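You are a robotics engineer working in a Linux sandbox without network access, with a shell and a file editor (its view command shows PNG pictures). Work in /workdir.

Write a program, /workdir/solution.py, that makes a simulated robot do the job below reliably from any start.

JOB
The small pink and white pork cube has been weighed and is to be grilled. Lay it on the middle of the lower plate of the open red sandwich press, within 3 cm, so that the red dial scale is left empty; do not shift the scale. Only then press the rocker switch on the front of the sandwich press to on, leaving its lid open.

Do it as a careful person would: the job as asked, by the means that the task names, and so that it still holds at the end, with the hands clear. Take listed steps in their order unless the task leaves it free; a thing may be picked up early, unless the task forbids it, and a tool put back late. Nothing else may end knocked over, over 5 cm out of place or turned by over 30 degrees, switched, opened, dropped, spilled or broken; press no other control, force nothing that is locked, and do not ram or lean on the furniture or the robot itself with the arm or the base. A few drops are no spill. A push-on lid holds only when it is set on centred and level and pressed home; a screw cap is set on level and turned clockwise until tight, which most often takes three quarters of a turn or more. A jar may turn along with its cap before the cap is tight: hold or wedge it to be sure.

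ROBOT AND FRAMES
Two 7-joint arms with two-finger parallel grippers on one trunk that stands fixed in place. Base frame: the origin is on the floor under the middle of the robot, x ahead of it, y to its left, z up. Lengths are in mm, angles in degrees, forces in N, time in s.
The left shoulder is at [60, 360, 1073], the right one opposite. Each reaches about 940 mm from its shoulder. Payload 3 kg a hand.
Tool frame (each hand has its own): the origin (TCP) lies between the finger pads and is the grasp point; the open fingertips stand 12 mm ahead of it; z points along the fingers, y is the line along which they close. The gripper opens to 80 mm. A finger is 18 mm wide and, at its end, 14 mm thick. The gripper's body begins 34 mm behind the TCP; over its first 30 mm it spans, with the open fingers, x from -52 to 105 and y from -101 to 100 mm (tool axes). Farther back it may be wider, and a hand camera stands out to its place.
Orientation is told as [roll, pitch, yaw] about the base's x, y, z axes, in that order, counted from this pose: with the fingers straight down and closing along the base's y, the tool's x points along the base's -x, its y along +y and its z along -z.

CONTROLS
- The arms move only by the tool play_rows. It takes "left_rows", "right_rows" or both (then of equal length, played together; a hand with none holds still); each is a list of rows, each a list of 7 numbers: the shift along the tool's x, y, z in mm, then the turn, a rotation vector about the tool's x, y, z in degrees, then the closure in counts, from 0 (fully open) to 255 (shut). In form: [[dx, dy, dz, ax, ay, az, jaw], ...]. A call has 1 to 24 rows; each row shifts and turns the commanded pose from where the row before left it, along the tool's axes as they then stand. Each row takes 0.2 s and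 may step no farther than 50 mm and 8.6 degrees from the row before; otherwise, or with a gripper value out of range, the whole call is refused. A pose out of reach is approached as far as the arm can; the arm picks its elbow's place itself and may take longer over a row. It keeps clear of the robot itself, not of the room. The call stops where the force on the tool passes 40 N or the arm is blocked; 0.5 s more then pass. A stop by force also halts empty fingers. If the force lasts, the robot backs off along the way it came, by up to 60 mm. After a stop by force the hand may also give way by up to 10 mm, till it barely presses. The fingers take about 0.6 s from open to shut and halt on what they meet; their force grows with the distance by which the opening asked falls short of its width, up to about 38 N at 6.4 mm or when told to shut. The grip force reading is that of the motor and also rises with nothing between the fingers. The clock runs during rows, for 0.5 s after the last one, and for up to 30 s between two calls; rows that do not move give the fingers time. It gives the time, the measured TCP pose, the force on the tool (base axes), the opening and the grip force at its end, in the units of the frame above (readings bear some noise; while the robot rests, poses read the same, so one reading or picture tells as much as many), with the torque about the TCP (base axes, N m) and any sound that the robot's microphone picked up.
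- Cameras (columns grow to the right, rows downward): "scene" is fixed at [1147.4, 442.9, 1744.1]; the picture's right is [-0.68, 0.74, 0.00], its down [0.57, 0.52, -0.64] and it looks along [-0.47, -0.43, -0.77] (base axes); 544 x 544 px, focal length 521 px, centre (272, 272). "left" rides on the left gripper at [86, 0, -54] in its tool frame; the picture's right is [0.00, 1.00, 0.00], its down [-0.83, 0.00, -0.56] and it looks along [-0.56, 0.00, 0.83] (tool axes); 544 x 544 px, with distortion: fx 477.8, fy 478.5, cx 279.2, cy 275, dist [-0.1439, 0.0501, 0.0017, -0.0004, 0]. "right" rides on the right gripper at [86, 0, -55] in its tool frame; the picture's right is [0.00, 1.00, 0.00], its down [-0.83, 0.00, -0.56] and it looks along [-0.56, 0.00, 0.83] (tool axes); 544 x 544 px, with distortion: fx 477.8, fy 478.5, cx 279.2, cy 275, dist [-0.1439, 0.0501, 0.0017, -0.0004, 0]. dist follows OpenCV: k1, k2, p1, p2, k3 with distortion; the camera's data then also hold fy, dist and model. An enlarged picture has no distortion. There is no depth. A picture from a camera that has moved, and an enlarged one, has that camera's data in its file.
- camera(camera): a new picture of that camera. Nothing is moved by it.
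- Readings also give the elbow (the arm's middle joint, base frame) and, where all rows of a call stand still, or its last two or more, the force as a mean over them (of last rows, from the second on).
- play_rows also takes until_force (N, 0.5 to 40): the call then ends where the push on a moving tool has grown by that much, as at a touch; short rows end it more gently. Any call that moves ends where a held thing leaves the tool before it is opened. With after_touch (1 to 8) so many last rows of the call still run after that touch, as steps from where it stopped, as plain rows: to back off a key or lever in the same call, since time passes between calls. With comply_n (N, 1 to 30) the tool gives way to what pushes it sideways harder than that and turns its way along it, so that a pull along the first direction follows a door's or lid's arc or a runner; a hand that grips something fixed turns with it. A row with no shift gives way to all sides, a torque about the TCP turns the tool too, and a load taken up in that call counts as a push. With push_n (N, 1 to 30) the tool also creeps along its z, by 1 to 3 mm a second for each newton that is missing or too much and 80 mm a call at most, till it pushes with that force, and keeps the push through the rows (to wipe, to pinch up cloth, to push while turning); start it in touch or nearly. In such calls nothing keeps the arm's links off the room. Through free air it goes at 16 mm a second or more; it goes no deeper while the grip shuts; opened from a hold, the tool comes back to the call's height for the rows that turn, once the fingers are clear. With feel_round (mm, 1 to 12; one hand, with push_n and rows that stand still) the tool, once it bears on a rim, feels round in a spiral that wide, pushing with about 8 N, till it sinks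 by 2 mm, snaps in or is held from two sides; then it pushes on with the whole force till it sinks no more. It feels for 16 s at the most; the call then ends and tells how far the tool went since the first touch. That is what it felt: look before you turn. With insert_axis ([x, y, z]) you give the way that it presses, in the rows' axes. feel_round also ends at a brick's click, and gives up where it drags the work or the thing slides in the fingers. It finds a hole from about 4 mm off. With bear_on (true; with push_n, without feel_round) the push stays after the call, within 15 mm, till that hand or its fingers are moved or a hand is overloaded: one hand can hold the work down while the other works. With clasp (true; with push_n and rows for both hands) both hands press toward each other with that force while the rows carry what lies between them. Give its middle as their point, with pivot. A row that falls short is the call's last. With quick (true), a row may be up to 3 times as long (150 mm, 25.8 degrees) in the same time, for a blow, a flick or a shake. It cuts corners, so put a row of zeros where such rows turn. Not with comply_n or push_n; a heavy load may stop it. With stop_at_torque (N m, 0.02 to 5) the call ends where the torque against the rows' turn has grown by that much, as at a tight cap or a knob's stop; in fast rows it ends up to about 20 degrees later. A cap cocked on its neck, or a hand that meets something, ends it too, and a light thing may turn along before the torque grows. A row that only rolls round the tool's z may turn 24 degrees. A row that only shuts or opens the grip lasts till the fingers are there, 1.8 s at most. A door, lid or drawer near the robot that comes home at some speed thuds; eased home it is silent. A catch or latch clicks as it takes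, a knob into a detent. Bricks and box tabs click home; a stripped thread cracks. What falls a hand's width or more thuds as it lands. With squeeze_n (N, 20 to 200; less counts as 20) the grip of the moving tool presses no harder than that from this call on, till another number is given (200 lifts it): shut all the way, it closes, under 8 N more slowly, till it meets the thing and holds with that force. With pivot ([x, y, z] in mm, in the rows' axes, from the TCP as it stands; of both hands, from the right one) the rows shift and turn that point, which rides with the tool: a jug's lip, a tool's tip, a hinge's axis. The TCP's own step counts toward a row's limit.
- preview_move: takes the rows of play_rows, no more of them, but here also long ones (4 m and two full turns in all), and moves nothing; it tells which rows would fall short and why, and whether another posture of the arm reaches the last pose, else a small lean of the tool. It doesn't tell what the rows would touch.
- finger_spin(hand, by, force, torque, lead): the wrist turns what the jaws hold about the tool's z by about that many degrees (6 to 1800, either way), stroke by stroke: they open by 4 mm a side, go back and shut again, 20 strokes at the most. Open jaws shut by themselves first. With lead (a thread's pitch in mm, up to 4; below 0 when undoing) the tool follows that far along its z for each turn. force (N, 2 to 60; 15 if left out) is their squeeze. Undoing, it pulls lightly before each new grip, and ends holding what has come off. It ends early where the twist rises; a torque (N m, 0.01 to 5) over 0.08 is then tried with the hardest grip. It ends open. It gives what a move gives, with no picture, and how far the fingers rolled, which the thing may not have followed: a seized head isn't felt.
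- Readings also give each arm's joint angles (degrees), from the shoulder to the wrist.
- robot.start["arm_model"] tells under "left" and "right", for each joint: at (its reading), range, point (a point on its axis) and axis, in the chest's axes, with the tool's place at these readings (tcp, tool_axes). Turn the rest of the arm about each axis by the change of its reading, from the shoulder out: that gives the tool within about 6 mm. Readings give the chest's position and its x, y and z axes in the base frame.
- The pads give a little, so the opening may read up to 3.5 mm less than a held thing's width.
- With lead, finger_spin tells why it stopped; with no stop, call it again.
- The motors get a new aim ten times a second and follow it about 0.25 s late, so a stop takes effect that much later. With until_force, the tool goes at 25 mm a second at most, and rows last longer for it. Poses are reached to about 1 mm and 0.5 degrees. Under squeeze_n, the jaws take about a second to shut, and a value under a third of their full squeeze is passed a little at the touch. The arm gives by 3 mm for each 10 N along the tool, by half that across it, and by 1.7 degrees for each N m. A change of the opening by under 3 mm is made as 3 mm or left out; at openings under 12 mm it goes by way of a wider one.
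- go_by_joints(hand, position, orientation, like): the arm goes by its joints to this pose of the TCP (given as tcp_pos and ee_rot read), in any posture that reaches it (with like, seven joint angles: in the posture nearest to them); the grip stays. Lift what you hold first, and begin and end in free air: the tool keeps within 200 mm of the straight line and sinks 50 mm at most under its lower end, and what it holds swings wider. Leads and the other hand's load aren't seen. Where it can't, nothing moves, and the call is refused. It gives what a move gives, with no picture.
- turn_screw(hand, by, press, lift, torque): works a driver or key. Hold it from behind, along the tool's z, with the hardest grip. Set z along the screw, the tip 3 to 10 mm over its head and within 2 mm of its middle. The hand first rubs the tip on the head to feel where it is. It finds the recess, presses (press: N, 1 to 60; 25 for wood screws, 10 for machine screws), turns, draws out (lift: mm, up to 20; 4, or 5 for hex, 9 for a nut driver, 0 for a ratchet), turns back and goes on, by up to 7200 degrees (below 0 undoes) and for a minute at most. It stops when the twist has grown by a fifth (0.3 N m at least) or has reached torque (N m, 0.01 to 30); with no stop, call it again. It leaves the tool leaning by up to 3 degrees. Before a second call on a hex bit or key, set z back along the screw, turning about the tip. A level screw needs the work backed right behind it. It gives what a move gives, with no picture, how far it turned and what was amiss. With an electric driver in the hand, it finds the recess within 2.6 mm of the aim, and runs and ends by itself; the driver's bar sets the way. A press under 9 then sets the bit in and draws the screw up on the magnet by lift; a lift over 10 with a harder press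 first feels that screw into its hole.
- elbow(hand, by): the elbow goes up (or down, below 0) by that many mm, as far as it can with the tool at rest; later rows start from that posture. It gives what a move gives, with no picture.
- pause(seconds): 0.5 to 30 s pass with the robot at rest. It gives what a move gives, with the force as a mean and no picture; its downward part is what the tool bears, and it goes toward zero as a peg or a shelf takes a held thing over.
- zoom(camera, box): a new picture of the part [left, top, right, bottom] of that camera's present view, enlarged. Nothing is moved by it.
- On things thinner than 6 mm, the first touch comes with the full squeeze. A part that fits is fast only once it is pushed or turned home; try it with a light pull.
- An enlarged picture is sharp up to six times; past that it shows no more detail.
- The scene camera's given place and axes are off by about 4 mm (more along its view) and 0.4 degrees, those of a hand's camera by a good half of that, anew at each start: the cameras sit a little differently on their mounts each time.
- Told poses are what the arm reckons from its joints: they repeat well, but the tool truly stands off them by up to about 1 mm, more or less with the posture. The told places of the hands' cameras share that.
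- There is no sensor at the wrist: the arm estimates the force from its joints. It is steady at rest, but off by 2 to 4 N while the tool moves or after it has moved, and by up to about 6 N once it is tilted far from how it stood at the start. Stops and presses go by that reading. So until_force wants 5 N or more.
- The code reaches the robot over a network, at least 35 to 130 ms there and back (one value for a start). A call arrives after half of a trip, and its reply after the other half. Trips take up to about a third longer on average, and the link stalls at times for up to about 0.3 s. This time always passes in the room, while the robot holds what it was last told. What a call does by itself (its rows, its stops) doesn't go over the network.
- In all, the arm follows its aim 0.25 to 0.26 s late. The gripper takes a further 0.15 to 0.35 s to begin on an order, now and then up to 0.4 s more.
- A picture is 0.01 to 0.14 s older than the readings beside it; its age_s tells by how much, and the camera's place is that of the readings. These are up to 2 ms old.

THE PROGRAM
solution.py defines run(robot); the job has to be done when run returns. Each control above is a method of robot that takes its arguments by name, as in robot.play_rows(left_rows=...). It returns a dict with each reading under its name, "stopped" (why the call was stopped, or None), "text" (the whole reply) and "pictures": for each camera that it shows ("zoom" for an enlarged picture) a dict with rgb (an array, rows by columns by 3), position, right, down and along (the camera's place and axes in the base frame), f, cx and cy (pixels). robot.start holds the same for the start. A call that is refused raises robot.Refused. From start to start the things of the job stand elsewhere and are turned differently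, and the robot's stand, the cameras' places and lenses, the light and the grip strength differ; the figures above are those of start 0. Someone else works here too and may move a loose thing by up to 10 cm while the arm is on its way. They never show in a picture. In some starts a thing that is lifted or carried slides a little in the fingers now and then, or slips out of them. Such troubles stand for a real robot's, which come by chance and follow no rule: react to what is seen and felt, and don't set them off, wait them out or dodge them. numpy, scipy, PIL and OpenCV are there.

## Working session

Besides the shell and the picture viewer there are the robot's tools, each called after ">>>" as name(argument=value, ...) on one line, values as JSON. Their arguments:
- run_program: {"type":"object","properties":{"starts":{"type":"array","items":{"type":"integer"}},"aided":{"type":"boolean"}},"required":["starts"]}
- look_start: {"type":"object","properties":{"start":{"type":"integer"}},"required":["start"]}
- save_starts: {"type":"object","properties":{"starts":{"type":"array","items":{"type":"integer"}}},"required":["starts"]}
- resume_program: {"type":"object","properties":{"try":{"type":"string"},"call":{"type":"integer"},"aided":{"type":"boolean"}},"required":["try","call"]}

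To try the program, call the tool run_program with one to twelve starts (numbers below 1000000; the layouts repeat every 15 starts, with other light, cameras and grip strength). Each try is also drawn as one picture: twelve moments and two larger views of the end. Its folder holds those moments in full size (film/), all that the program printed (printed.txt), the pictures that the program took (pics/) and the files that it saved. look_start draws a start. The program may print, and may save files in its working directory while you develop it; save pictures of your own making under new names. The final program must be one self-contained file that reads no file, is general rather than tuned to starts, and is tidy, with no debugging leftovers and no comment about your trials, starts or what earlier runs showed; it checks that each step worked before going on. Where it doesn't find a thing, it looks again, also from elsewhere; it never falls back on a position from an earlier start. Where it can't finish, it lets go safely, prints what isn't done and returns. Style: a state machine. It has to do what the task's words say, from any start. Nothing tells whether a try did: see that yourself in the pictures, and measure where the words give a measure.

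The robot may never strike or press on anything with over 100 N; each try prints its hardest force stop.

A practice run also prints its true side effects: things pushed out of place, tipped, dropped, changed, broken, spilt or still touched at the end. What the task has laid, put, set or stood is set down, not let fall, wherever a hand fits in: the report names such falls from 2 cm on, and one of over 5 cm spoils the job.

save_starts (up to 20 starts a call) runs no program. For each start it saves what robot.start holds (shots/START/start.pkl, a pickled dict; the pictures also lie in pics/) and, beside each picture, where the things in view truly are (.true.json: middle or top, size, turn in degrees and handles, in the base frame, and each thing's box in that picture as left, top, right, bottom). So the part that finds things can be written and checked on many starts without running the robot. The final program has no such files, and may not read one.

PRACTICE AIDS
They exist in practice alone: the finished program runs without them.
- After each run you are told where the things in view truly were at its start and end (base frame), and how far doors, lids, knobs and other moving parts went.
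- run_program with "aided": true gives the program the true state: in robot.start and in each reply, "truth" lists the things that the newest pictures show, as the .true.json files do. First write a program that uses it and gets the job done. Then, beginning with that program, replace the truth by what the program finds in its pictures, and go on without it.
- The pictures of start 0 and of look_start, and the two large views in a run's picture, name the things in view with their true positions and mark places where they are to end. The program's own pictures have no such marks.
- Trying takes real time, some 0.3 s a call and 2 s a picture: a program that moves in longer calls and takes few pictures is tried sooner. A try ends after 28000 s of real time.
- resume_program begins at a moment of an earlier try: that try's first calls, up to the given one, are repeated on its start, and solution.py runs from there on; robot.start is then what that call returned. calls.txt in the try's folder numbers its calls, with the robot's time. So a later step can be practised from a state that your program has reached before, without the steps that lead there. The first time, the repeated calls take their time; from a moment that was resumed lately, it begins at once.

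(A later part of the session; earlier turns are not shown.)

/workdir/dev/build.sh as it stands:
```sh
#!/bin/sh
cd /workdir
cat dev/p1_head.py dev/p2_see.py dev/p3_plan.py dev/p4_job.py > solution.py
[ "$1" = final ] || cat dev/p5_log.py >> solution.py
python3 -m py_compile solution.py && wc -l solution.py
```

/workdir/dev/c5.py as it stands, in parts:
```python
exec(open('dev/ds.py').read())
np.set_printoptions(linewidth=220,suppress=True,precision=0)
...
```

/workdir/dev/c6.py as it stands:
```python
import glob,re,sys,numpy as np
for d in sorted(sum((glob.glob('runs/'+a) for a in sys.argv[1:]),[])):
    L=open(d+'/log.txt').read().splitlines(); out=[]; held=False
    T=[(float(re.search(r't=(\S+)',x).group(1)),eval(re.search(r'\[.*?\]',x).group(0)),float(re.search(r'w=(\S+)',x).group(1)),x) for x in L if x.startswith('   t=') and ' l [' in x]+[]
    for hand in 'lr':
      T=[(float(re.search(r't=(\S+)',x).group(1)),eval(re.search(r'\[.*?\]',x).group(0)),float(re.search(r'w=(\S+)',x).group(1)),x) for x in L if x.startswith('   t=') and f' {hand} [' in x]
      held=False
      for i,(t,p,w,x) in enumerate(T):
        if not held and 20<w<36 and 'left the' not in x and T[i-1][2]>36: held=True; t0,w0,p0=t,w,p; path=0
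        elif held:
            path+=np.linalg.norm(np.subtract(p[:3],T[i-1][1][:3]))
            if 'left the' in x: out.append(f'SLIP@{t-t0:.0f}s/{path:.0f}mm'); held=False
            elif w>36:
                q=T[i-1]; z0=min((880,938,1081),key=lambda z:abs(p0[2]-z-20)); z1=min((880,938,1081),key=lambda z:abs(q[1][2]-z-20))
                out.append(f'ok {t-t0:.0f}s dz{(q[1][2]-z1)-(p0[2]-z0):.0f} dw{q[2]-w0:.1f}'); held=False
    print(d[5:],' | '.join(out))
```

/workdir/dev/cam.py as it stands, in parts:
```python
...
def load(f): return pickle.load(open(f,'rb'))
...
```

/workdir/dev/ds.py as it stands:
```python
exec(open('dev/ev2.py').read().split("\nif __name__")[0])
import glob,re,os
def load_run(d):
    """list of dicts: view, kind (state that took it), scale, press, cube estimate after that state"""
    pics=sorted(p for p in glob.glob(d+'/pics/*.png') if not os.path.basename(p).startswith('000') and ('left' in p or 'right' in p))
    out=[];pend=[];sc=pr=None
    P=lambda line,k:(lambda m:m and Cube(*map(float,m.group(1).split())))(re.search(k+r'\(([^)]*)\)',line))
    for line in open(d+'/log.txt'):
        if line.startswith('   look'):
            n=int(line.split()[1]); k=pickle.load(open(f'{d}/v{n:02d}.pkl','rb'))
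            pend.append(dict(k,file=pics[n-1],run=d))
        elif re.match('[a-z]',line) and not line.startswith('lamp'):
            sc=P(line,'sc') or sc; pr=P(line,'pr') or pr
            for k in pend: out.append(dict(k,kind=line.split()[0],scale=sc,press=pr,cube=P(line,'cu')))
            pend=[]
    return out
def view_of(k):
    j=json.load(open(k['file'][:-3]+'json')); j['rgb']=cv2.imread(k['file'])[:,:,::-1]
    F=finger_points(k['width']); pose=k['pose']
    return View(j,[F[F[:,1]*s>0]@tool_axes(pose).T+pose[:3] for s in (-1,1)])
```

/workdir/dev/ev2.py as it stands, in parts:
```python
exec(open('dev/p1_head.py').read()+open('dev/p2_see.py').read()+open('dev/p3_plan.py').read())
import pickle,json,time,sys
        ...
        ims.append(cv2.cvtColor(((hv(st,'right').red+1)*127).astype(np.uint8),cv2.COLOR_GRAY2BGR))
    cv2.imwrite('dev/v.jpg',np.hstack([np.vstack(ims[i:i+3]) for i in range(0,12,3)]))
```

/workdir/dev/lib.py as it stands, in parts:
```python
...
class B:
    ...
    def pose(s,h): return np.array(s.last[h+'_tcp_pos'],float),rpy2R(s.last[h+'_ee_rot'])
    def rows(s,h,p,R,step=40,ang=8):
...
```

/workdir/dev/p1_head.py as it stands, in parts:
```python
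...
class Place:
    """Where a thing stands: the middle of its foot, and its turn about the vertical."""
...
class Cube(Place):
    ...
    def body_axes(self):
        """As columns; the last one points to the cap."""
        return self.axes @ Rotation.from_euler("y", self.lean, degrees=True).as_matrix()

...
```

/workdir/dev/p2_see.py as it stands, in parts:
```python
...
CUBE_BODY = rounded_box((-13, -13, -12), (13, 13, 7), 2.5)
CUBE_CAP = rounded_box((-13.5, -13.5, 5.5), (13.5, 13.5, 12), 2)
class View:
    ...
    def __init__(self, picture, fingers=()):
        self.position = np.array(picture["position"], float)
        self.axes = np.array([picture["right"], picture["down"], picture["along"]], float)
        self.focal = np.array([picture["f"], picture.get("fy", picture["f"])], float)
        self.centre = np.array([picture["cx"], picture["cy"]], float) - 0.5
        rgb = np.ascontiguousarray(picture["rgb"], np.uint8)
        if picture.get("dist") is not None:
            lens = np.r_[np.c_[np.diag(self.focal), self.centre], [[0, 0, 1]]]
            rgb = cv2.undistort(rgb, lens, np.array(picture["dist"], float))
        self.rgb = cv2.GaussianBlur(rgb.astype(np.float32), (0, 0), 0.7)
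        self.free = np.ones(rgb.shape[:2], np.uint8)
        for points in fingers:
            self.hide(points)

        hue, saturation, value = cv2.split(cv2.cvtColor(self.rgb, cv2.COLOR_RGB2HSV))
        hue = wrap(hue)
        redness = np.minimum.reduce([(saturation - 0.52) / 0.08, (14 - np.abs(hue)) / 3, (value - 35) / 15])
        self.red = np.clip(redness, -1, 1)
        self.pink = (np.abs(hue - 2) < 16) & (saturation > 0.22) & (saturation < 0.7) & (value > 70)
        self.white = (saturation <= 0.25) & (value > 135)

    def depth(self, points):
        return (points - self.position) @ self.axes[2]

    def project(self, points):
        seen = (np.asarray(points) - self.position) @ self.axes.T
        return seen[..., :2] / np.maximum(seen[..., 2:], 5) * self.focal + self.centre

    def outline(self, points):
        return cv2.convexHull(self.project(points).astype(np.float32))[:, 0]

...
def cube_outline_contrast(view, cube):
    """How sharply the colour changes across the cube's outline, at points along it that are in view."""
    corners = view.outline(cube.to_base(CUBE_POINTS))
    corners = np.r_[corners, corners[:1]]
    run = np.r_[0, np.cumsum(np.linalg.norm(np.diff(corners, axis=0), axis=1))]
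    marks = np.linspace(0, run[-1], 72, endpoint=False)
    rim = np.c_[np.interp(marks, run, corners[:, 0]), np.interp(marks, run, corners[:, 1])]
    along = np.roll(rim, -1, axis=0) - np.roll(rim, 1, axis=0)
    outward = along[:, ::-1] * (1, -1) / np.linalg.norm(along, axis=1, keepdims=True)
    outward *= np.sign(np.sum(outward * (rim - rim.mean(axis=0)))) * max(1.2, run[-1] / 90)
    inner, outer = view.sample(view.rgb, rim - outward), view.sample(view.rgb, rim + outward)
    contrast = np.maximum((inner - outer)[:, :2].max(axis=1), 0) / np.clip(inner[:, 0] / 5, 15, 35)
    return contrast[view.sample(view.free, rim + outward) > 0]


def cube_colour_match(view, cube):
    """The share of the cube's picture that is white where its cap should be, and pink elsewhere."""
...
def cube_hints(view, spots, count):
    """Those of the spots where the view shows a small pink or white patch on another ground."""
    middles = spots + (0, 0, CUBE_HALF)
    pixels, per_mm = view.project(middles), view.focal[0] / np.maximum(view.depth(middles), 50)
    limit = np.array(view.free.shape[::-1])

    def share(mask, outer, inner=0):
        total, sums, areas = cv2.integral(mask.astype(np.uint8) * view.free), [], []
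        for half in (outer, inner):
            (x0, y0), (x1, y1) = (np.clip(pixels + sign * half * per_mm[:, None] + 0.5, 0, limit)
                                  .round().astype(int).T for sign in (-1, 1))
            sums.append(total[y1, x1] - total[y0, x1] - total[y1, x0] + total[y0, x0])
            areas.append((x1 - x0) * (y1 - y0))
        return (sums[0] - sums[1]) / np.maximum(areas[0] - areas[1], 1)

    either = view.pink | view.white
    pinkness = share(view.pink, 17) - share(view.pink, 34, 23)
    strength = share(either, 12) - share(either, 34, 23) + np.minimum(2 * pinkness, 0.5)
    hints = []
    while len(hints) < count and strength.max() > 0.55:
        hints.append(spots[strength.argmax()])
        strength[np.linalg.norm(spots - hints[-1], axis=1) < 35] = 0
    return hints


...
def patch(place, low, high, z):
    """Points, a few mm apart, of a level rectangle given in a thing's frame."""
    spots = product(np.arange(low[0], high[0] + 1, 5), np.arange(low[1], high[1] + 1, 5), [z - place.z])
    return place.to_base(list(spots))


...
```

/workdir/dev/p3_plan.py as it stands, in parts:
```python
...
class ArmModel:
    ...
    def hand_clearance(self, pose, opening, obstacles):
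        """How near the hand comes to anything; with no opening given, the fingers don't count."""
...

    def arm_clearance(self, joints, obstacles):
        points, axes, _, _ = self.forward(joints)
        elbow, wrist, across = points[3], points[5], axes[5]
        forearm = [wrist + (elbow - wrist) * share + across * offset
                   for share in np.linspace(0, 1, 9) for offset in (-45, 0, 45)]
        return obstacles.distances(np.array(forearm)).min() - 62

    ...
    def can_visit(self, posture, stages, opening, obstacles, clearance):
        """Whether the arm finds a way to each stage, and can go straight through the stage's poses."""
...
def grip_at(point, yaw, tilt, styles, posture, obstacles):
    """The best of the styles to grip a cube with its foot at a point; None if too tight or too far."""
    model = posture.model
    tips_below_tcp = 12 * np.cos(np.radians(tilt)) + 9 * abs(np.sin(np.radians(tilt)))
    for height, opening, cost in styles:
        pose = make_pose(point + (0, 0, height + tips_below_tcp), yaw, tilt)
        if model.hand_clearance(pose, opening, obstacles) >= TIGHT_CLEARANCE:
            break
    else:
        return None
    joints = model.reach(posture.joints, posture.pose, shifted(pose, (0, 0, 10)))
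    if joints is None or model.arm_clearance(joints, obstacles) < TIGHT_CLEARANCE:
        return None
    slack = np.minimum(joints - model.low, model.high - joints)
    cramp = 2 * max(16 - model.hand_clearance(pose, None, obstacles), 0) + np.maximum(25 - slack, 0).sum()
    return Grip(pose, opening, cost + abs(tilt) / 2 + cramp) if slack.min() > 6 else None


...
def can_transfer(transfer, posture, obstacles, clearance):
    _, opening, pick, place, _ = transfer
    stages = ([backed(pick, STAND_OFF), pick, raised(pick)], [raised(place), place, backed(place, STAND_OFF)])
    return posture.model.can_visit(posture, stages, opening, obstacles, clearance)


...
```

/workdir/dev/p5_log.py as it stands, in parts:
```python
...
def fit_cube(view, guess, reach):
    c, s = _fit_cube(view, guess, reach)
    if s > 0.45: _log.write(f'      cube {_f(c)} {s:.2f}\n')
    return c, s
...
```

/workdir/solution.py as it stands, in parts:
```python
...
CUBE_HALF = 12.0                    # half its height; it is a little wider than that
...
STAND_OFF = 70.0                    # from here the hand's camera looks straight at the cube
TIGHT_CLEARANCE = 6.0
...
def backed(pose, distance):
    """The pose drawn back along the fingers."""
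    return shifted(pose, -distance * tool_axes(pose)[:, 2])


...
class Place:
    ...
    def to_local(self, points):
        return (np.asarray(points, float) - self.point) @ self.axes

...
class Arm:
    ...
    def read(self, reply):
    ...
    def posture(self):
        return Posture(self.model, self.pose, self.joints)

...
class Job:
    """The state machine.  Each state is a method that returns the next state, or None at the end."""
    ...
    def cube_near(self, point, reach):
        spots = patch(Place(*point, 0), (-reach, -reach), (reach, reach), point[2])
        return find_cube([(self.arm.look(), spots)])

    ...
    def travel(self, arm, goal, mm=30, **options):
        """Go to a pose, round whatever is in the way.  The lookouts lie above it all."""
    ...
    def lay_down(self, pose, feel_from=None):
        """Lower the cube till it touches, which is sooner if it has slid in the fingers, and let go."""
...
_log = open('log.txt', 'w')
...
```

```bash
cd /workdir; for d in 012_start4 012_start121 012_start122; do echo $d; awk '/^aim_at_cube/{f=1;n=0;b=""} f{b=b"\n"$0} /^set_down/{print b; exit}' runs/$d/log.txt | grep '   t=' | sed -e 's/ q=\[[^]]*\]//' | tail -n 9; done; python3 - <<'EOF'
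import pickle
st=pickle.load(open('/workdir/shots/4/start.pkl','rb')); print([k for k in st]); print(st['text'][:1500])
EOF
```

```text
012_start4
   t=28.8 l [829.0, -111.2, 1101.5, 0.0, 47.8, -196.5] w=56.1 F=[-0.5, -1.3, -1.3]  
   t=30.9 l [829.1, -111.1, 1101.1, -0.1, 47.8, -196.5] w=23.5 F=[-0.2, -0.6, 0.2]  
   t=32.5 l [811.3, -105.6, 1134.0, 0.0, 47.9, -195.9] w=23.5 F=[-0.2, -3.2, -0.1]  
   t=35.6 l [844.0, 75.0, 1145.2, -0.3, 48.6, -193.8] w=22.7 F=[0.0, -2.9, -0.4]  
   t=38.2 l [865.7, 194.1, 992.6, -0.1, 47.9, -191.6] w=22.7 F=[-1.1, -2.6, -2.6]  
   t=40.0 l [885.9, 192.0, 976.0, -0.1, 47.9, -191.6] w=22.7 F=[-1.0, -2.7, -1.7]  
   t=43.5 l [885.3, 191.2, 968.3, -0.1, 47.8, -191.6] w=22.7 F=[-0.4, -2.9, -1.1] stopped in row 15 (left hand): the force on the tool changed by as much as was asked; the commanded pose now lies on the row's line, as far along as the tool got 
   t=44.8 l [885.3, 191.3, 968.3, -0.1, 47.8, -191.6] w=55.7 F=[-0.1, -2.9, -1.2]  
   t=47.0 l [834.5, 202.1, 1014.7, -0.1, 47.9, -191.6] w=55.7 F=[1.2, -0.1, 0.0]  
012_start121
   t=24.6 l [690.3, -161.3, 1100.4, -0.2, -27.9, -20.1] w=21.4 F=[-1.0, 0.7, 1.9]  
   t=26.4 l [679.9, -158.0, 1141.1, 0.1, -27.9, -19.9] w=20.5 F=[-0.1, -0.1, -0.8]  
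   t=29.6 l [729.7, 79.5, 1140.2, -0.2, -27.9, -15.1] w=20.5 F=[-0.1, 1.5, 0.5]  
   t=31.8 l [730.1, 79.0, 999.0, 0.4, -28.1, -15.0] w=20.5 F=[-1.6, 1.4, 0.6]  
   t=34.0 l [872.5, 142.5, 998.1, -0.2, -28.2, -14.7] w=20.5 F=[-2.9, 1.7, 0.5]  
   t=35.8 l [884.7, 139.9, 974.5, -0.2, -28.1, -15.2] w=20.5 F=[-1.3, 0.7, 2.2]  
   t=39.9 l [884.4, 139.9, 963.5, 0.0, -27.7, -15.2] w=20.5 F=[0.1, 1.1, 2.9] stopped in row 18 (left hand): the force on the tool changed by as much as was asked; the commanded pose now lies on the row's line, as far along as the tool got 
   t=41.5 l [884.3, 139.8, 963.4, 0.0, -27.7, -14.7] w=55.5 F=[-0.1, 1.2, 2.2]  
   t=43.7 l [853.0, 147.8, 1024.5, -0.1, -27.7, -14.7] w=55.5 F=[0.4, 1.9, -0.2]  
012_start122
   t=27.9 l [700.6, -184.6, 1099.7, -0.1, 40.0, -170.0] w=21.3 F=[4.1, 3.5, -1.4]  
   t=29.7 l [686.6, -188.4, 1138.5, -0.1, 39.9, -170.6] w=21.3 F=[1.7, 3.8, -1.3]  
   t=33.6 l [689.6, 112.2, 1138.1, 0.1, 39.8, -171.6] w=21.3 F=[3.3, 3.3, -1.1]  
   t=35.9 l [689.5, 111.0, 995.5, 0.1, 39.9, -172.6] w=21.3 F=[2.7, 1.3, 0.0]  
   t=38.1 l [828.7, 190.3, 995.5, 0.2, 40.2, -172.1] w=21.3 F=[2.9, 3.1, -1.7]  
   t=40.0 l [844.5, 192.7, 976.1, 0.1, 40.1, -171.6] w=21.3 F=[3.6, 2.7, -1.3]  
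   t=44.6 l [844.3, 192.7, 957.7, -0.5, 39.8, -172.5] w=21.3 F=[5.7, 2.5, -0.7]  
   t=46.1 l [844.3, 192.6, 957.7, -0.5, 39.8, -172.5] w=56.3 F=[5.7, 2.5, -0.4]  
   t=48.1 l [799.4, 186.2, 1010.8, -0.5, 39.8, -172.5] w=56.3 F=[4.4, 2.7, -2.9]  
['stopped', 'text', 't', 'left_tcp_pos', 'left_ee_rot', 'left_wrist_force', 'left_torque', 'left_grip_width', 'left_gripper_force', 'left_joint angles', 'left_elbow', 'right_tcp_pos', 'right_ee_rot', 'right_wrist_force', 'right_torque', 'right_grip_width', 'right_gripper_force', 'right_joint angles', 'right_elbow', 'chest position', 'chest axes', 'pictures', 'arm_model']
t: 0.0
left_tcp_pos: [538.1, 295.4, 1241.0]
left_ee_rot: [0.0, -0.1, 0.0]
left_wrist_force: [0.0, 0.0, 0.0]
left_torque: [0.0, 0.0, 0.0]
left_grip_width: 80.1
left_gripper_force: 0.1
left_joint angles: [2.6, -13.9, 4.4, 108.9, 1.1, 84.9, 6.8]
left_elbow: [64.0, 354.2, 1400.0]
right_tcp_pos: [466.8, -132.3, 1311.9]
right_ee_rot: [0.0, 0.0, -0.1]
right_wrist_force: [0.0, 0.0, 0.0]
right_torque: [0.0, 0.0, 0.0]
right_grip_width: 80.1
right_gripper_force: 0.0
right_joint angles: [17.6, -14.2, 9.7, 98.4, 2.4, 95.6, 27.2]
right_elbow: [57.2, -345.9, 1399.0]
chest position: [-0.0, 0.0, 1073.1]
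chest axes: [[1.0, -0.0004, 0.0], [0.0004, 1.0, 0.0], [0.0, 0.0, 1.0]]
```

```bash
cd /workdir; python3 - <<'EOF'
p='dev/p3_plan.py'; s=open(p).read()
def rep(a,b):
    global s
    assert s.count(a)==1,(s.count(a),a)
    s=s.replace(a,b)
rep('''        if model.hand_clearance(pose, opening, obstacles) >= TIGHT_CLEARANCE:
            break
''','''        if model.closing_clearance(pose, opening, obstacles) >= TIGHT_CLEARANCE:
            break
''')
rep('''    def arm_clearance(self''','''    def closing_clearance(self, pose, opening, obstacles):
        """How near the hand comes to anything while its fingers close on the cube."""
        widths = np.linspace(opening, 2 * CUBE_HALF, 3)
        return min(self.hand_clearance(pose, width, obstacles) for width in widths)

    def arm_clearance(self''')
rep('''    return posture.model.can_visit(posture, stages, opening, obstacles, clearance)
''','''    return (posture.model.closing_clearance(pick, opening, obstacles) >= clearance
            and posture.model.can_visit(posture, stages, opening, obstacles, clearance))
''')
open(p,'w').write(s)
EOF
cat > dev/p6_grip.py <<'EOF'


# DEV TEST: many transfers on the plate with two squeezes
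_survey = Job.survey
_n = [0]
Job.MAX_APPROACHES = Job.MAX_TROUBLES = Job.MAX_SAME_TROUBLE = 200
def survey(self):
    global PLATE_MIDDLE, GENTLE_SQUEEZE
    nxt = _survey(self)
    if _n[0] < 30 and self.cube.z < 1000:
        _n[0] += 1
        GENTLE_SQUEEZE = (20.0, 29.0)[(_n[0] // 2) % 2]
        _log.write(f'squeeze {GENTLE_SQUEEZE}\n')
        PLATE_MIDDLE = np.array([-30.0, 60.0 if self.press.to_local(self.cube.point)[1] < 10 else -40.0, 58])
        self.tipped_lays = 0
        return self.approach_cube
    return self.finish if _n[0] >= 30 else nxt
Job.survey = survey
_print = print
def print(*a):
    if 'Trouble' not in a[0]: _print(*a)
EOF
sh dev/build.sh; cat dev/p6_grip.py >> solution.py; python3 -m py_compile solution.py
```

```text
1121 solution.py
```

>>> run_program(starts=[4,121,122], aided=true)

```text
start 4: the program ran to its end; ended at 1219 s after 590 calls; force stops 0; side effects: none; picture: runs/013_start4/film.png
truly, at the start (base frame, mm): pork cube middle [826.0, -110.0, 1093.0], turned -106.0 degrees; second sandwich press plate top [889.0, 190.0, 938.0], turned -90.0 degrees; sandwich press switch middle [769.0, 80.0, 908.0], turned to -7.0 degrees (shut -7.0, open 7.0); dial scale middle [825.0, -113.0, 962.0], turned -16.0 degrees; scale pan middle [826.0, -110.0, 1080.0], slid to 0.2 (shut -3.0, open 24.0); right cake case door middle [838.0, 570.0, 1060.0], slid to 0.0 (shut 0.0, open 240.0)
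truly, at the end (base frame, mm): pork cube middle [858.0, 251.0, 950.0], turned 82.0 degrees; second sandwich press plate top [889.0, 190.0, 938.0], turned -90.0 degrees; sandwich press switch middle [769.0, 80.0, 908.0], turned to -7.0 degrees (shut -7.0, open 7.0); dial scale middle [825.0, -113.0, 962.0], turned -16.0 degrees
truly, parts that move: sandwich press switch turns from -7 (shut) to 7 (open) degrees: -7 at the start, -7 to -7 on the way, -7 at the end; scale pan slides from -3 (shut) to 24 (open) mm: 0.2 at the start, 0 to 0.2 on the way, 0 at the end; right cake case door slides from 0 (shut) to 240 (open) mm: 0 at the start, 0 to 0 on the way, 0 at the end; sandwich press plate turns from 0 (shut) to 100 (open) degrees: 100 at the start, 100 to 100 on the way, 100 at the end; radio volume knob turns from 0 (shut) to 270 (open) degrees: 0 at the start, 0 to 0 on the way, 0 at the end; radio tuning knob turns from 0 (shut) to 270 (open) degrees: 0 at the start, 0 to 0 on the way, 0 at the end; game drawer slides from 0 (shut) to 370 (open) mm: 0 at the start, 0 to 0 on the way, 0 at the end; battery drawer slides from 0 (shut) to 370 (open) mm: 0 at the start, 0 to 0 on the way, 0 at the end
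Not done: the press isn't switched on.

start 121: the program ran to its end; ended at 1061 s after 506 calls; force stops 0; side effects: none; picture: runs/013_start121/film.png
truly, at the start (base frame, mm): pork cube middle [692.0, -161.0, 1093.0], turned -21.0 degrees; second sandwich press plate top [889.0, 140.0, 938.0], turned -90.0 degrees; sandwich press switch middle [769.0, 30.0, 908.0], turned to -7.0 degrees (shut -7.0, open 7.0); dial scale middle [694.0, -162.0, 962.0], turned 69.0 degrees; scale pan middle [692.0, -161.0, 1080.0], slid to 0.2 (shut -3.0, open 24.0); right cake case door middle [838.0, 520.0, 1060.0], slid to 0.0 (shut 0.0, open 240.0)
truly, at the end (base frame, mm): pork cube middle [854.0, 201.0, 950.0], turned 79.0 degrees; second sandwich press plate top [889.0, 140.0, 938.0], turned -90.0 degrees; sandwich press switch middle [769.0, 30.0, 908.0], turned to -7.0 degrees (shut -7.0, open 7.0); dial scale middle [694.0, -162.0, 962.0], turned 69.0 degrees; scale pan middle [692.0, -161.0, 1081.0], slid to 0.0 (shut -3.0, open 24.0)
truly, parts that move: sandwich press switch turns from -7 (shut) to 7 (open) degrees: -7 at the start, -7 to -7 on the way, -7 at the end; scale pan slides from -3 (shut) to 24 (open) mm: 0.2 at the start, 0 to 0.3 on the way, 0 at the end; right cake case door slides from 0 (shut) to 240 (open) mm: 0 at the start, 0 to 0 on the way, 0 at the end; radio volume knob turns from 0 (shut) to 270 (open) degrees: 0 at the start, 0 to 0 on the way, 0 at the end; radio tuning knob turns from 0 (shut) to 270 (open) degrees: 0 at the start, 0 to 0 on the way, 0 at the end; battery drawer slides from 0 (shut) to 370 (open) mm: 0 at the start, 0 to 0 on the way, 0 at the end; sandwich press plate turns from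 0 (shut) to 100 (open) degrees: 100 at the start, 100 to 100 on the way, 100 at the end; game drawer slides from 0 (shut) to 370 (open) mm: 0 at the start, 0 to 0 on the way, 0 at the end
Not done: the press isn't switched on.

start 122: the program ran to its end; ended at 1299 s after 566 calls; force stops 0; side effects: none; picture: runs/013_start122/film.png
truly, at the start (base frame, mm): pork cube middle [701.0, -183.0, 1093.0], turned -170.0 degrees; second sandwich press plate top [839.0, 190.0, 938.0], turned -90.0 degrees; sandwich press switch middle [719.0, 80.0, 908.0], turned to -7.0 degrees (shut -7.0, open 7.0); dial scale middle [699.0, -183.0, 962.0], turned -80.0 degrees; scale pan middle [701.0, -183.0, 1080.0], slid to 0.2 (shut -3.0, open 24.0); calculator middle [660.0, -370.0, 890.0], turned -80.0 degrees; right cake case door middle [788.0, 570.0, 1060.0], slid to 0.0 (shut 0.0, open 240.0)
truly, at the end (base frame, mm): pork cube middle [810.0, 250.0, 950.0], turned -168.0 degrees; second sandwich press plate top [839.0, 190.0, 938.0], turned -90.0 degrees; sandwich press switch middle [719.0, 80.0, 908.0], turned to -7.0 degrees (shut -7.0, open 7.0); dial scale middle [699.0, -183.0, 962.0], turned -80.0 degrees; scale pan middle [701.0, -183.0, 1081.0], slid to 0.0 (shut -3.0, open 24.0)
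truly, parts that move: sandwich press switch turns from -7 (shut) to 7 (open) degrees: -7 at the start, -7 to -7 on the way, -7 at the end; scale pan slides from -3 (shut) to 24 (open) mm: 0.2 at the start, 0 to 0.2 on the way, 0 at the end; right cake case door slides from 0 (shut) to 240 (open) mm: 0 at the start, 0 to 0 on the way, 0 at the end; radio volume knob turns from 0 (shut) to 270 (open) degrees: 0 at the start, 0 to 0 on the way, 0 at the end; radio tuning knob turns from 0 (shut) to 270 (open) degrees: 0 at the start, 0 to 0 on the way, 0 at the end; battery drawer slides from 0 (shut) to 370 (open) mm: 0 at the start, 0 to 0 on the way, 0 at the end; sandwich press plate turns from 0 (shut) to 100 (open) degrees: 100 at the start, 100 to 100 on the way, 100 at the end; game drawer slides from 0 (shut) to 370 (open) mm: 0 at the start, 0 to 0 on the way, 0 at the end
Not done: the press isn't switched on.
```

```bash
cd /workdir; python3 dev/c6.py '013*' | sed -e 's/ok //g' -e 's/dz-0/dz0/g' -e 's/ dz0 dw0.0//g'
```

```text
013_start121 SLIP@7s/416mm | SLIP@4s/122mm | 13s | SLIP@6s/165mm | SLIP@1s/38mm | SLIP@2s/42mm | 23s dz3 dw-1.1 | 14s | 16s dz-1 dw0.0 | 10s dz13 dw-0.8 | 13s | 11s | 11s | 11s | 11s | 12s dz3 dw-0.5 | SLIP@2s/39mm | 11s dz0 dw-0.1 | SLIP@4s/143mm | SLIP@4s/133mm | SLIP@2s/36mm | 11s dz1 dw-0.5 | 12s dz3 dw-0.4 | SLIP@4s/130mm | 13s dz3 dw-0.5
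013_start122 SLIP@12s/659mm | 11s | SLIP@4s/94mm | 10s dz12 dw-0.7 | 14s | 12s dz12 dw-0.4 | SLIP@8s/157mm | 12s | SLIP@7s/141mm | 11s dz5 dw-0.4 | 15s dz4 dw-0.7 | 14s | 14s dz6 dw-0.4 | SLIP@7s/168mm | 13s | 13s | 14s | 12s dz6 dw-0.4 | SLIP@7s/152mm | 12s | 14s dz6 dw-0.4 | 12s dz-1 dw0.0 | 15s | 14s | 14s | SLIP@7s/299mm | 13s | 15s dz1 dw-0.3 | SLIP@8s/166mm | 13s | 15s
013_start4 SLIP@7s/390mm | SLIP@7s/368mm | SLIP@4s/136mm | SLIP@4s/140mm | SLIP@2s/42mm | SLIP@5s/173mm | 14s dz5 dw-7.5 | 11s | 12s | 11s | 11s | 12s dz0 dw-0.2 | 12s dz8 dw-0.2 | 11s dz12 dw-0.9 | 18s | 12s | SLIP@6s/283mm | 15s dz-2 dw0.0 | 8s dz14 dw-0.6 | 11s | 12s | 11s | 11s | 10s dz7 dw-0.7 | 11s | SLIP@2s/42mm | 12s dz4 dw-0.7 | 12s dz0 dw-0.2 | 11s | 11s dz0 dw-0.4 | 10s dz8 dw-0.9
```

```bash
cd /workdir; cat > dev/c7.py <<'EOF'
import glob,re,sys,numpy as np,collections
R=collections.defaultdict(list)
for d in sorted(sum((glob.glob('runs/'+a) for a in sys.argv[1:]),[])):
    held=False; sq=20; prev=None
    for x in open(d+'/log.txt'):
        if x.startswith('squeeze'): sq=float(x.split()[1])
        if not(x.startswith('   t=') and ' l [' in x): continue
        t,p,w=float(re.search(r't=(\S+)',x).group(1)),eval(re.search(r'\[.*?\]',x).group(0)),float(re.search(r'w=(\S+)',x).group(1))
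        if not held and 18<w<36 and 'left the' not in x and prev[2]>36: held=True; w0,p0,s0=w,p,sq
        elif held:
            if 'left the' in x: R[s0].append('X'); held=False
            elif w>36:
                z0=min((880,938,1081),key=lambda z:abs(p0[2]-z-20)); z1=min((880,938,1081),key=lambda z:abs(prev[1][2]-z-20))
                dz=round((prev[1][2]-z1)-(p0[2]-z0)); R[s0].append(str(dz) if prev[2]-w0<-0.15 else '.'); held=False
        prev=(t,p,w)
for k,v in R.items(): print(k,len(v),'slips',v.count('X'),'clean',v.count('.'),' '.join(v))
EOF
python3 dev/c7.py '013*'; for s in 4 121 122; do grep -c '^survey' runs/013_start$s/log.txt; grep '^survey' runs/013_start$s/log.txt | sed -e 's/.*cu//' | tr '\n' ' '; echo; done
```

```text
20 43 slips 17 clean 16 X X X . . . 3 X X 3 X X . . 12 X 5 6 X . 6 6 . . X X . X X X X . . 8 12 X . . . . X . 0
29.0 44 slips 9 clean 21 X . X 3 . . 13 . . X . X 1 3 X 12 X . 4 . . . X . . . . 1 . X X 5 . . 0 . . 14 . . 7 4 0 8
32
(814 -102 1081 72 0) (862 193 938 81 0) (626 275 880 114 90) (689 277 880 85 90) (737 215 880 22 0) (731 217 880 14 0) (744 172 880 13 0) (847 254 938 81 0) (850 152 938 57 0) (853 252 938 9 0) (853 152 938 90 0) (848 252 938 -9 0) (848 152 938 57 0) (852 252 938 64 0) (849 152 938 57 0) (850 253 938 82 0) (851 152 938 58 0) (668 230 880 115 90) (834 219 938 31 0) (849 151 938 25 0) (852 251 938 33 0) (852 152 938 54 0) (852 250 938 -29 0) (850 151 938 55 0) (850 251 938 -30 0) (849 152 938 54 0) (841 164 938 51 0) (851 252 938 62 0) (848 152 938 -36 0) (852 252 938 83 0) (850 154 938 -14 0) (853 252 938 84 0) 
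32
(690 -160 1081 -18 0) (658 135 880 161 90) (657 135 880 162 90) (729 173 880 128 90) (830 170 938 133 90) (829 170 938 133 90) (830 169 938 132 90) (830 169 938 133 90) (714 225 880 33 180) (706 220 880 35 180) (689 207 880 35 180) (841 184 938 67 90) (832 170 938 136 90) (832 170 938 137 90) (832 170 938 136 90) (830 169 938 42 0) (848 101 938 48 0) (847 200 938 56 0) (847 101 938 75 0) (848 201 938 82 0) (849 101 938 79 0) (848 200 938 83 0) (849 100 938 75 0) (844 101 938 76 0) (848 201 938 -9 0) (840 107 938 74 0) (834 163 938 77 0) (831 163 938 -12 0) (848 101 938 -106 0) (848 200 938 -9 0) (838 148 938 -15 0) (847 201 938 81 0) 
32
(704 -181 1081 13 0) (835 190 938 -84 0) (823 252 938 102 0) (815 230 938 100 0) (820 153 938 4 0) (818 254 938 101 0) (821 153 938 4 0) (816 252 938 12 0) (820 153 938 4 0) (816 214 938 98 0) (821 153 938 -86 0) (819 254 938 -79 0) (820 153 938 4 0) (819 252 938 101 0) (819 147 938 3 0) (819 254 938 102 0) (821 153 938 5 0) (820 252 938 101 0) (820 152 938 94 0) (817 253 938 -79 0) (821 151 938 -86 0) (818 253 938 -79 0) (819 153 938 3 0) (820 253 938 101 0) (821 152 938 4 0) (818 253 938 11 0) (804 165 938 5 0) (823 255 938 92 0) (820 151 938 4 0) (813 278 938 -78 0) (824 154 938 46 0) (819 252 938 101 0) 
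```

```bash
cd /workdir; grep -v '^   t=\|^   look\|^squeeze\|^      cube' runs/013_start121/log.txt | sed -e 's/sc([^)]*) pr([^)]*)//' | sed -n 8,95p | cut -c1-110 | paste -sd'|' | sed 's/|survey/\nsurvey/g'; cat runs/013_start121/printed.txt | head
```

```text
recover w=38.0
survey  cu(658 135 880 161 90)|approach_cube ('left', '(658 135 900 0 -28 -19)', '(833 164 958 0 48 -134)')|aim_at_cube cu(658 135 880 161 90)|recover w=56.0
survey  cu(657 135 880 162 90)|approach_cube ('left', '(657 135 900 0 -36 -18)', '(833 164 958 0 48 -134)')|aim_at_cube cu(661 134 880 163 90)|grasp w=24.3|carry w=11.6|recover w=56.0
survey  cu(729 173 880 128 90)|approach_cube ('left', '(729 173 900 0 48 -210)', '(832 173 958 0 -36 -34)')|aim_at_cube cu(735 172 880 131 90)|approach_cube ('left', '(735 172 900 0 30 -161)', '(839 169 958 0 30 -134)')|aim_at_cube cu(734 173 880 131 90)|grasp w=22.6|carry w=22.6|set_down w=55.5
survey  cu(830 170 938 133 90)|approach_cube ('left', '(830 170 958 0 -28 -47)', '(833 165 958 0 48 -134)')|aim_at_cube cu(830 170 938 133 90)|recover w=55.5
survey  cu(829 170 938 133 90)|approach_cube ('left', '(829 170 958 0 -28 -47)', '(833 164 958 0 48 -134)')|aim_at_cube cu(829 170 938 133 90)|recover w=55.5
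survey  cu(830 169 938 132 90)|approach_cube ('left', '(830 169 958 0 -28 -48)', '(834 164 958 0 48 -134)')|aim_at_cube cu(830 169 938 132 90)|recover w=55.5
survey  cu(830 169 938 133 90)|approach_cube ('left', '(830 169 958 0 -28 -47)', '(833 164 958 0 48 -134)')|aim_at_cube cu(835 169 938 136 90)|grasp w=26.3|carry w=0.0|recover w=55.5
survey  cu(714 225 880 33 180)|approach_cube ('left', '(714 225 900 0 48 -147)', '(834 175 958 0 -28 -54)')|aim_at_cube cu(722 226 880 33 180)|grasp w=15.3|recover w=56.0
survey  cu(706 220 880 35 180)|approach_cube ('left', '(706 220 900 0 -28 35)', '(836 162 958 0 40 -114)')|aim_at_cube cu(710 217 880 -53 180)|grasp w=19.7|recover w=56.2
survey  cu(689 207 880 35 180)|approach_cube ('left', '(689 207 900 0 -28 35)', '(836 163 958 0 40 -114)')|aim_at_cube cu(693 204 880 37 180)|grasp w=23.2|carry w=23.2|set_down w=56.2
survey  cu(841 184 938 67 90)|approach_cube ('left', '(841 184 957 0 -20 -23)', '(839 169 957 0 -20 46)')|aim_at_cube cu(846 183 938 68 90)|grasp w=22.6|carry w=22.6|set_down w=55.5
survey  cu(832 170 938 136 90)|approach_cube ('left', '(832 170 958 0 -28 -44)', '(833 165 958 0 48 -134)')|aim_at_cube cu(832 170 938 136 90)|recover w=55.5
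survey  cu(832 170 938 137 90)|approach_cube ('left', '(832 170 958 0 -36 -43)', '(833 164 958 0 48 -134)')|aim_at_cube cu(832 170 938 137 90)|recover w=55.5
survey  cu(832 170 938 136 90)|approach_cube ('left', '(832 170 958 0 -28 -44)', '(833 165 958 0 48 -134)')|aim_at_cube cu(838 168 938 136 90)|grasp w=24.3|carry w=24.3|set_down w=56.3
survey  cu(830 169 938 42 0)|approach_cube ('left', '(830 169 957 0 -20 -48)', '(854 100 957 0 -20 -38)')|aim_at_cube cu(836 168 938 44 0)|grasp w=25.5|carry w=25.5|set_down w=55.5
survey  cu(848 101 938 48 0)|approach_cube ('left', '(848 101 957 0 -20 -42)', '(853 200 957 0 -20 -31)')|aim_at_cube cu(854 98 938 52 0)|grasp w=26.5|carry w=26.5|set_down w=55.5
survey  cu(847 200 938 56 0)|approach_cube ('left', '(847 200 957 0 -20 -34)', '(854 99 957 0 -20 -18)')|aim_at_cube cu(854 200 938 60 0)
Not done: the press isn't switched on.
```

```bash
cd /workdir; cat > dev/c8.py <<'EOF'
exec(open('dev/ds.py').read())
ims=[];rows=[]
for d in sorted(sum((glob.glob('runs/'+a) for a in sys.argv[1:]),[])):
    for k in load_run(d):
        if k['kind']!='aim_at_cube' or not k['cube']: continue
        v=view_of(k); cu=k['cube']; H=cube_hints(v,patch(Place(*cu.point,0),(-60,-60),(60,60),cu.z),5)
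        F=[fit_cube(v,Place(*h,0),12) for h in H]
        c,s=max(F,key=lambda f:f[1]) if F else (cu,0)
        rows.append((s,d,k,c,len(H)))
rows.sort(key=lambda r:r[0]); print(len(rows),np.round([r[0] for r in rows[:30]],2))
for s,d,k,c,n in rows[:16]:
    v=view_of(k); u=cv2.cvtColor(np.clip(v.rgb,0,255).astype(np.uint8),cv2.COLOR_RGB2BGR)
    p=v.project(k['cube'].middle); h=35*v.focal[0]/v.depth(k['cube'].middle); z=-90/h
    M=np.array([[z,0,90-z*p[0]],[0,z,90-z*p[1]]]); cr=cv2.warpAffine(u,M,(180,180),flags=cv2.INTER_CUBIC)
    for pts,col in((CUBE_BODY,(0,255,0)),(CUBE_CAP,(255,200,0))):
        o=v.outline(pts@c.body_axes.T+c.middle)@M[:,:2].T+M[:,2]; cv2.polylines(cr,[o.round().astype(np.int32)],True,col,1)
    cv2.putText(cr,f'{d[-3:]} {os.path.basename(k["file"])[:3]} h{n} {s:.2f} m{cube_colour_match(v,c):.2f}',(2,12),0,.42,(0,255,255),1); ims.append(cr)
while len(ims)%8: ims.append(np.zeros_like(ims[0]))
cv2.imwrite('dev/v.jpg',np.vstack([np.hstack(ims[i:i+8]) for i in range(0,len(ims),8)]))
EOF
time python3 dev/c8.py '011*' '013*'
```

```text
126 [0.   0.   0.   0.33 0.84 0.85 0.86 0.87 0.87 0.88 0.88 0.88 0.89 0.89
 0.89 0.89 0.89 0.89 0.89 0.9  0.9  0.9  0.9  0.9  0.9  0.9  0.91 0.91
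 0.91 0.91]
real	0m20.381s
user	0m19.986s
sys	0m0.779s
```

View /workdir/dev/v.jpg

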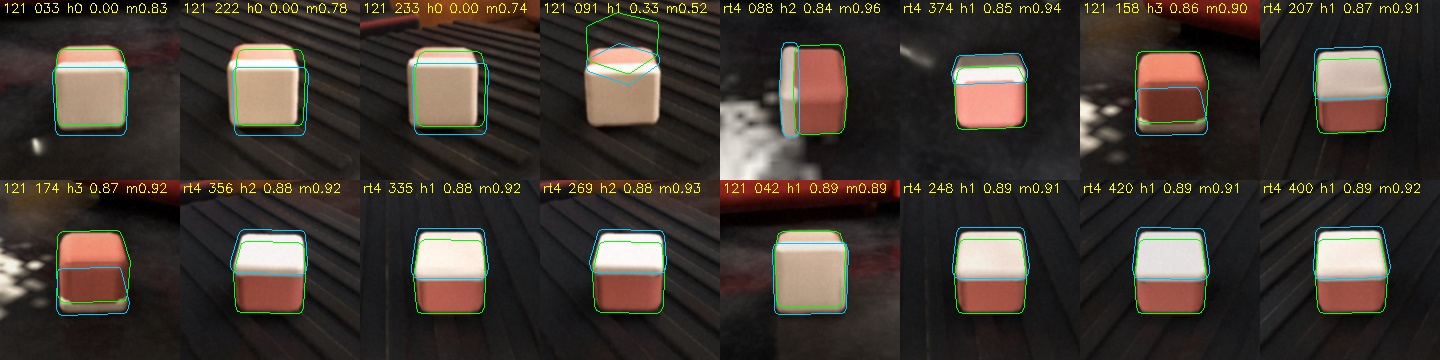

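```bash
cd /workdir; python3 - <<'EOF'
p='dev/p2_see.py'; s=open(p).read()
def rep(a,b):
    global s
    assert s.count(a)==1,(s.count(a),a)
    s=s.replace(a,b)
rep('''        self.pink = (np.abs(hue - 2) < 16) & (saturation > 0.22) & (saturation < 0.7) & (value > 70)
        self.white = (saturation <= 0.25) & (value > 135)
''','''        self.pink = (np.abs(hue - 2) < 16) & (saturation > 0.22) & (saturation < 0.7) & (value > 70)
        self.white = np.clip((0.45 - saturation) / 0.2, 0, 1) * np.clip((value - 100) / 60, 0, 1)
''')
rep("cv2.integral(mask.astype(np.uint8) * view.free)","cv2.integral(mask.astype(float) * view.free)")
rep("either = view.pink | view.white","either = np.maximum(view.pink, view.white)")
rep("strength.max() > 0.55","strength.max() > 0.4")
open(p,'w').write(s)
EOF
(python3 dev/c8.py '011*' '013*' > /tmp/a.txt & python3 dev/c3.py '009*' '010*' '011*' > /tmp/b.txt; wait); cat /tmp/a.txt; grep -v "'ray'" /tmp/b.txt
```

```text
126 [0.84 0.85 0.86 0.87 0.87 0.88 0.88 0.88 0.89 0.89 0.89 0.89 0.89 0.89
 0.89 0.9  0.9  0.9  0.9  0.9  0.9  0.9  0.91 0.91 0.91 0.91 0.91 0.91
 0.92 0.92]
aim true 65 [0.88 0.9  0.98 1.  ]
   ('118', '018_left', 'aim', 'T', 0.88, 0.93, 0, [721, -92, 1081])
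   ('121', '016_left', 'aim', 'T', 0.88, 0.95, 0, [647, -205, 1081])
   ('118', '008_left', 'aim', 'T', 0.89, 0.94, 0, [721, -93, 1081])
   ('118', '027_left', 'aim', 'T', 0.89, 0.94, 0, [721, -93, 1081])
   ('121', '008_left', 'aim', 'T', 0.89, 0.95, 0, [665, -186, 1081])
   ('118', '036_left', 'aim', 'T', 0.9, 0.93, 0, [721, -93, 1081])
   ('121', '012_left', 'aim', 'T', 0.9, 0.95, 0, [647, -204, 1081])
 tipped:
   ('rt5', '083_left', 'aim', 'T', 0.9, 0.99, 90, [793, 122, 938])
   ('rt0', '136_left', 'aim', 'T', 0.94, 0.94, 90, [837, 171, 938])
   ('rt0', '113_left', 'aim', 'T', 0.95, 0.97, 90, [838, 173, 938])
   ('rt5', '060_left', 'aim', 'T', 0.95, 0.98, 90, [793, 109, 938])
   ('122', '031_left', 'aim', 'T', 0.99, 0.99, 90, [616, 62, 880])
   ('rt0', '088_left', 'aim', 'T', 0.99, 0.99, 90, [836, 177, 938])
   ('rt2', '064_left', 'aim', 'T', 0.99, 0.99, 90, [794, 221, 938])
   ('rt2', '087_left', 'aim', 'T', 0.99, 0.99, 90, [799, 218, 938])
aim F 32
   ('108', '021_right', 'aim', 'F', 0.59, 0.79, 0, [712, -305, 1081])
   ('108', '021_right', 'aim', 'F', 0.49, 0.75, 0, [744, -306, 1081])
   ('108', '017_right', 'aim', 'F', 0.45, 0.71, 0, [715, -300, 1081])
   ('105', '038_left', 'aim', 'F', 0.43, 0.78, 180, [787, 19, 938])
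   ('rt0', '088_left', 'aim', 'F', 0.42, 0.61, 90, [857, 193, 938])
   ('113', '034_left', 'aim', 'F', 0.39, 0.9, 90, [873, -12, 938])
aim ray 0
sur true 196 [0.   0.95 0.99 1.  ]
   ('121', '075_right', 'sur', 'T', 0.0, 0.95, 0, [882, 144, 938])
   ('121', '095_right', 'sur', 'T', 0.0, 0.98, 90, [881, 143, 938])
   ('122', '027_right', 'sur', 'T', 0.0, 1.0, 90, [616, 64, 880])
   ('122', '068_right', 'sur', 'T', 0.74, 0.74, 90, [842, 193, 938])
   ('rt2', '003_left', 'sur', 'T', 0.75, 0.86, 0, [706, -185, 1081])
   ('122', '067_left', 'sur', 'T', 0.81, 0.81, 90, [851, 193, 938])
   ('121', '003_left', 'sur', 'T', 0.85, 0.95, 0, [689, -152, 1081])
 tipped:
   ('121', '095_right', 'sur', 'T', 0.0, 0.98, 90, [881, 143, 938])
   ('122', '027_right', 'sur', 'T', 0.0, 1.0, 90, [616, 64, 880])
   ('122', '068_right', 'sur', 'T', 0.74, 0.74, 90, [842, 193, 938])
   ('122', '067_left', 'sur', 'T', 0.81, 0.81, 90, [851, 193, 938])
   ('122', '026_left', 'sur', 'T', 0.9, 0.9, 90, [619, 60, 880])
   ('122', '050_left', 'sur', 'T', 0.9, 0.9, 90, [851, 193, 938])
   ('rt0', '083_left', 'sur', 'T', 0.92, 0.92, 90, [831, 179, 938])
   ('rt0', '108_left', 'sur', 'T', 0.92, 0.92, 90, [833, 177, 938])
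   ('rt0', '130_left', 'sur', 'T', 0.92, 0.92, 90, [832, 174, 938])
   ('rt2', '082_left', 'sur', 'T', 0.92, 0.92, 90, [796, 221, 938])
   ('rt2', '059_left', 'sur', 'T', 0.93, 0.93, 90, [796, 221, 938])
   ('rt0', '131_right', 'sur', 'T', 0.94, 0.94, 90, [839, 174, 938])
   ('rt0', '109_right', 'sur', 'T', 0.95, 0.95, 90, [841, 179, 938])
   ('rt5', '055_left', 'sur', 'T', 0.95, 0.95, 90, [797, 107, 938])
   ('rt5', '078_left', 'sur', 'T', 0.97, 0.97, 90, [799, 116, 938])
   ('122', '051_right', 'sur', 'T', 0.99, 0.99, 90, [842, 193, 938])
   ('rt0', '084_right', 'sur', 'T', 0.99, 0.99, 90, [838, 179, 938])
   ('rt5', '056_right', 'sur', 'T', 0.99, 0.99, 90, [789, 115, 938])
   ('rt5', '079_right', 'sur', 'T', 0.99, 0.99, 90, [790, 124, 938])
sur F 1570
   ('105', '004_right', 'sur', 'F', 1.0, 1.0, 0, [846, -226, 1081])
   ('105', '004_right', 'sur', 'F', 1.0, 1.0, 0, [846, -226, 1081])
   ('124', '003_left', 'sur', 'F', 0.96, 1.0, 0, [821, -107, 1081])
   ('124', '003_left', 'sur', 'F', 0.96, 1.0, 0, [821, -107, 1081])
   ('113', '003_left', 'sur', 'F', 0.72, 0.94, 90, [853, -116, 1081])
   ('113', '052_left', 'sur', 'F', 0.72, 1.0, 90, [806, -167, 1081])
sur ray 1
```

View /workdir/dev/v.jpg

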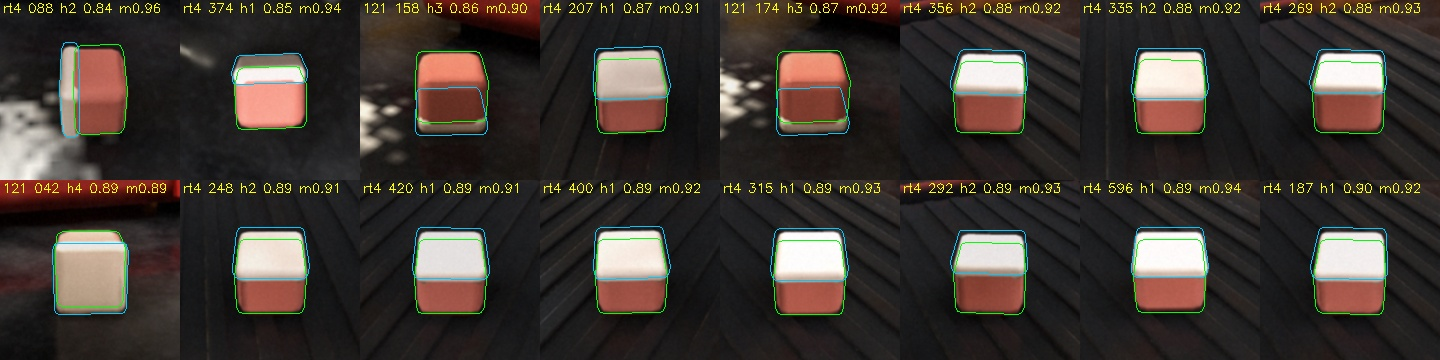

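```bash
cd /workdir; python3 - <<'EOF'
p='dev/p2_see.py'; s=open(p).read()
def rep(a,b):
    global s
    assert s.count(a)==1,(s.count(a),a)
    s=s.replace(a,b)
rep('''    contrast = np.maximum((inner - outer)[:, :2].max(axis=1), 0) / np.clip(inner[:, 0] / 5, 15, 35)
''','''    red, green, _ = (inner - outer).T
    contrast = np.maximum.reduce([red, green, red - green]).clip(0) / np.clip(inner[:, 0] / 5, 15, 35)
''')
open(p,'w').write(s)
EOF
cat > dev/p6_grip.py <<'EOF'


# DEV TEST: many transfers on the plate with two squeezes
_survey = Job.survey
_n = [0]
Job.MAX_APPROACHES = Job.MAX_TROUBLES = Job.MAX_SAME_TROUBLE = 900
Job.MAX_TIPPED_LAYS = 0
def survey(self):
    global PLATE_MIDDLE, GENTLE_SQUEEZE
    seen = None
    if self.transfer is not None and self.arm.pose[2] < 1060 and _n[0]:
        self.travel(self.arm, backed(self.transfer.place, STAND_OFF))
        seen = self.cube_near(self.transfer.spot, 70)
    if seen is None:
        _survey(self)
    else:
        self.cube = seen
    if self.cube.z < 1000:
        _n[0] += 1
        GENTLE_SQUEEZE = (20.0, 32.0)[(_n[0] // 2) % 2]
        _log.write(f'squeeze {GENTLE_SQUEEZE}\n')
        PLATE_MIDDLE = np.array([-30.0, 35.0 if self.press.to_local(self.cube.point)[1] < 10 else -15.0, 58])
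    return self.finish if _n[0] >= 70 else self.approach_cube
Job.survey = survey
def set_down(self):
    self.lay_down(self.transfer.place)
    return self.survey
Job.set_down = set_down
_print = print
def print(*a):
    if 'Trouble' not in a[0]: _print(*a)
EOF
sh dev/build.sh; cat dev/p6_grip.py >> solution.py; python3 -m py_compile solution.py
```

```text
1122 solution.py
```

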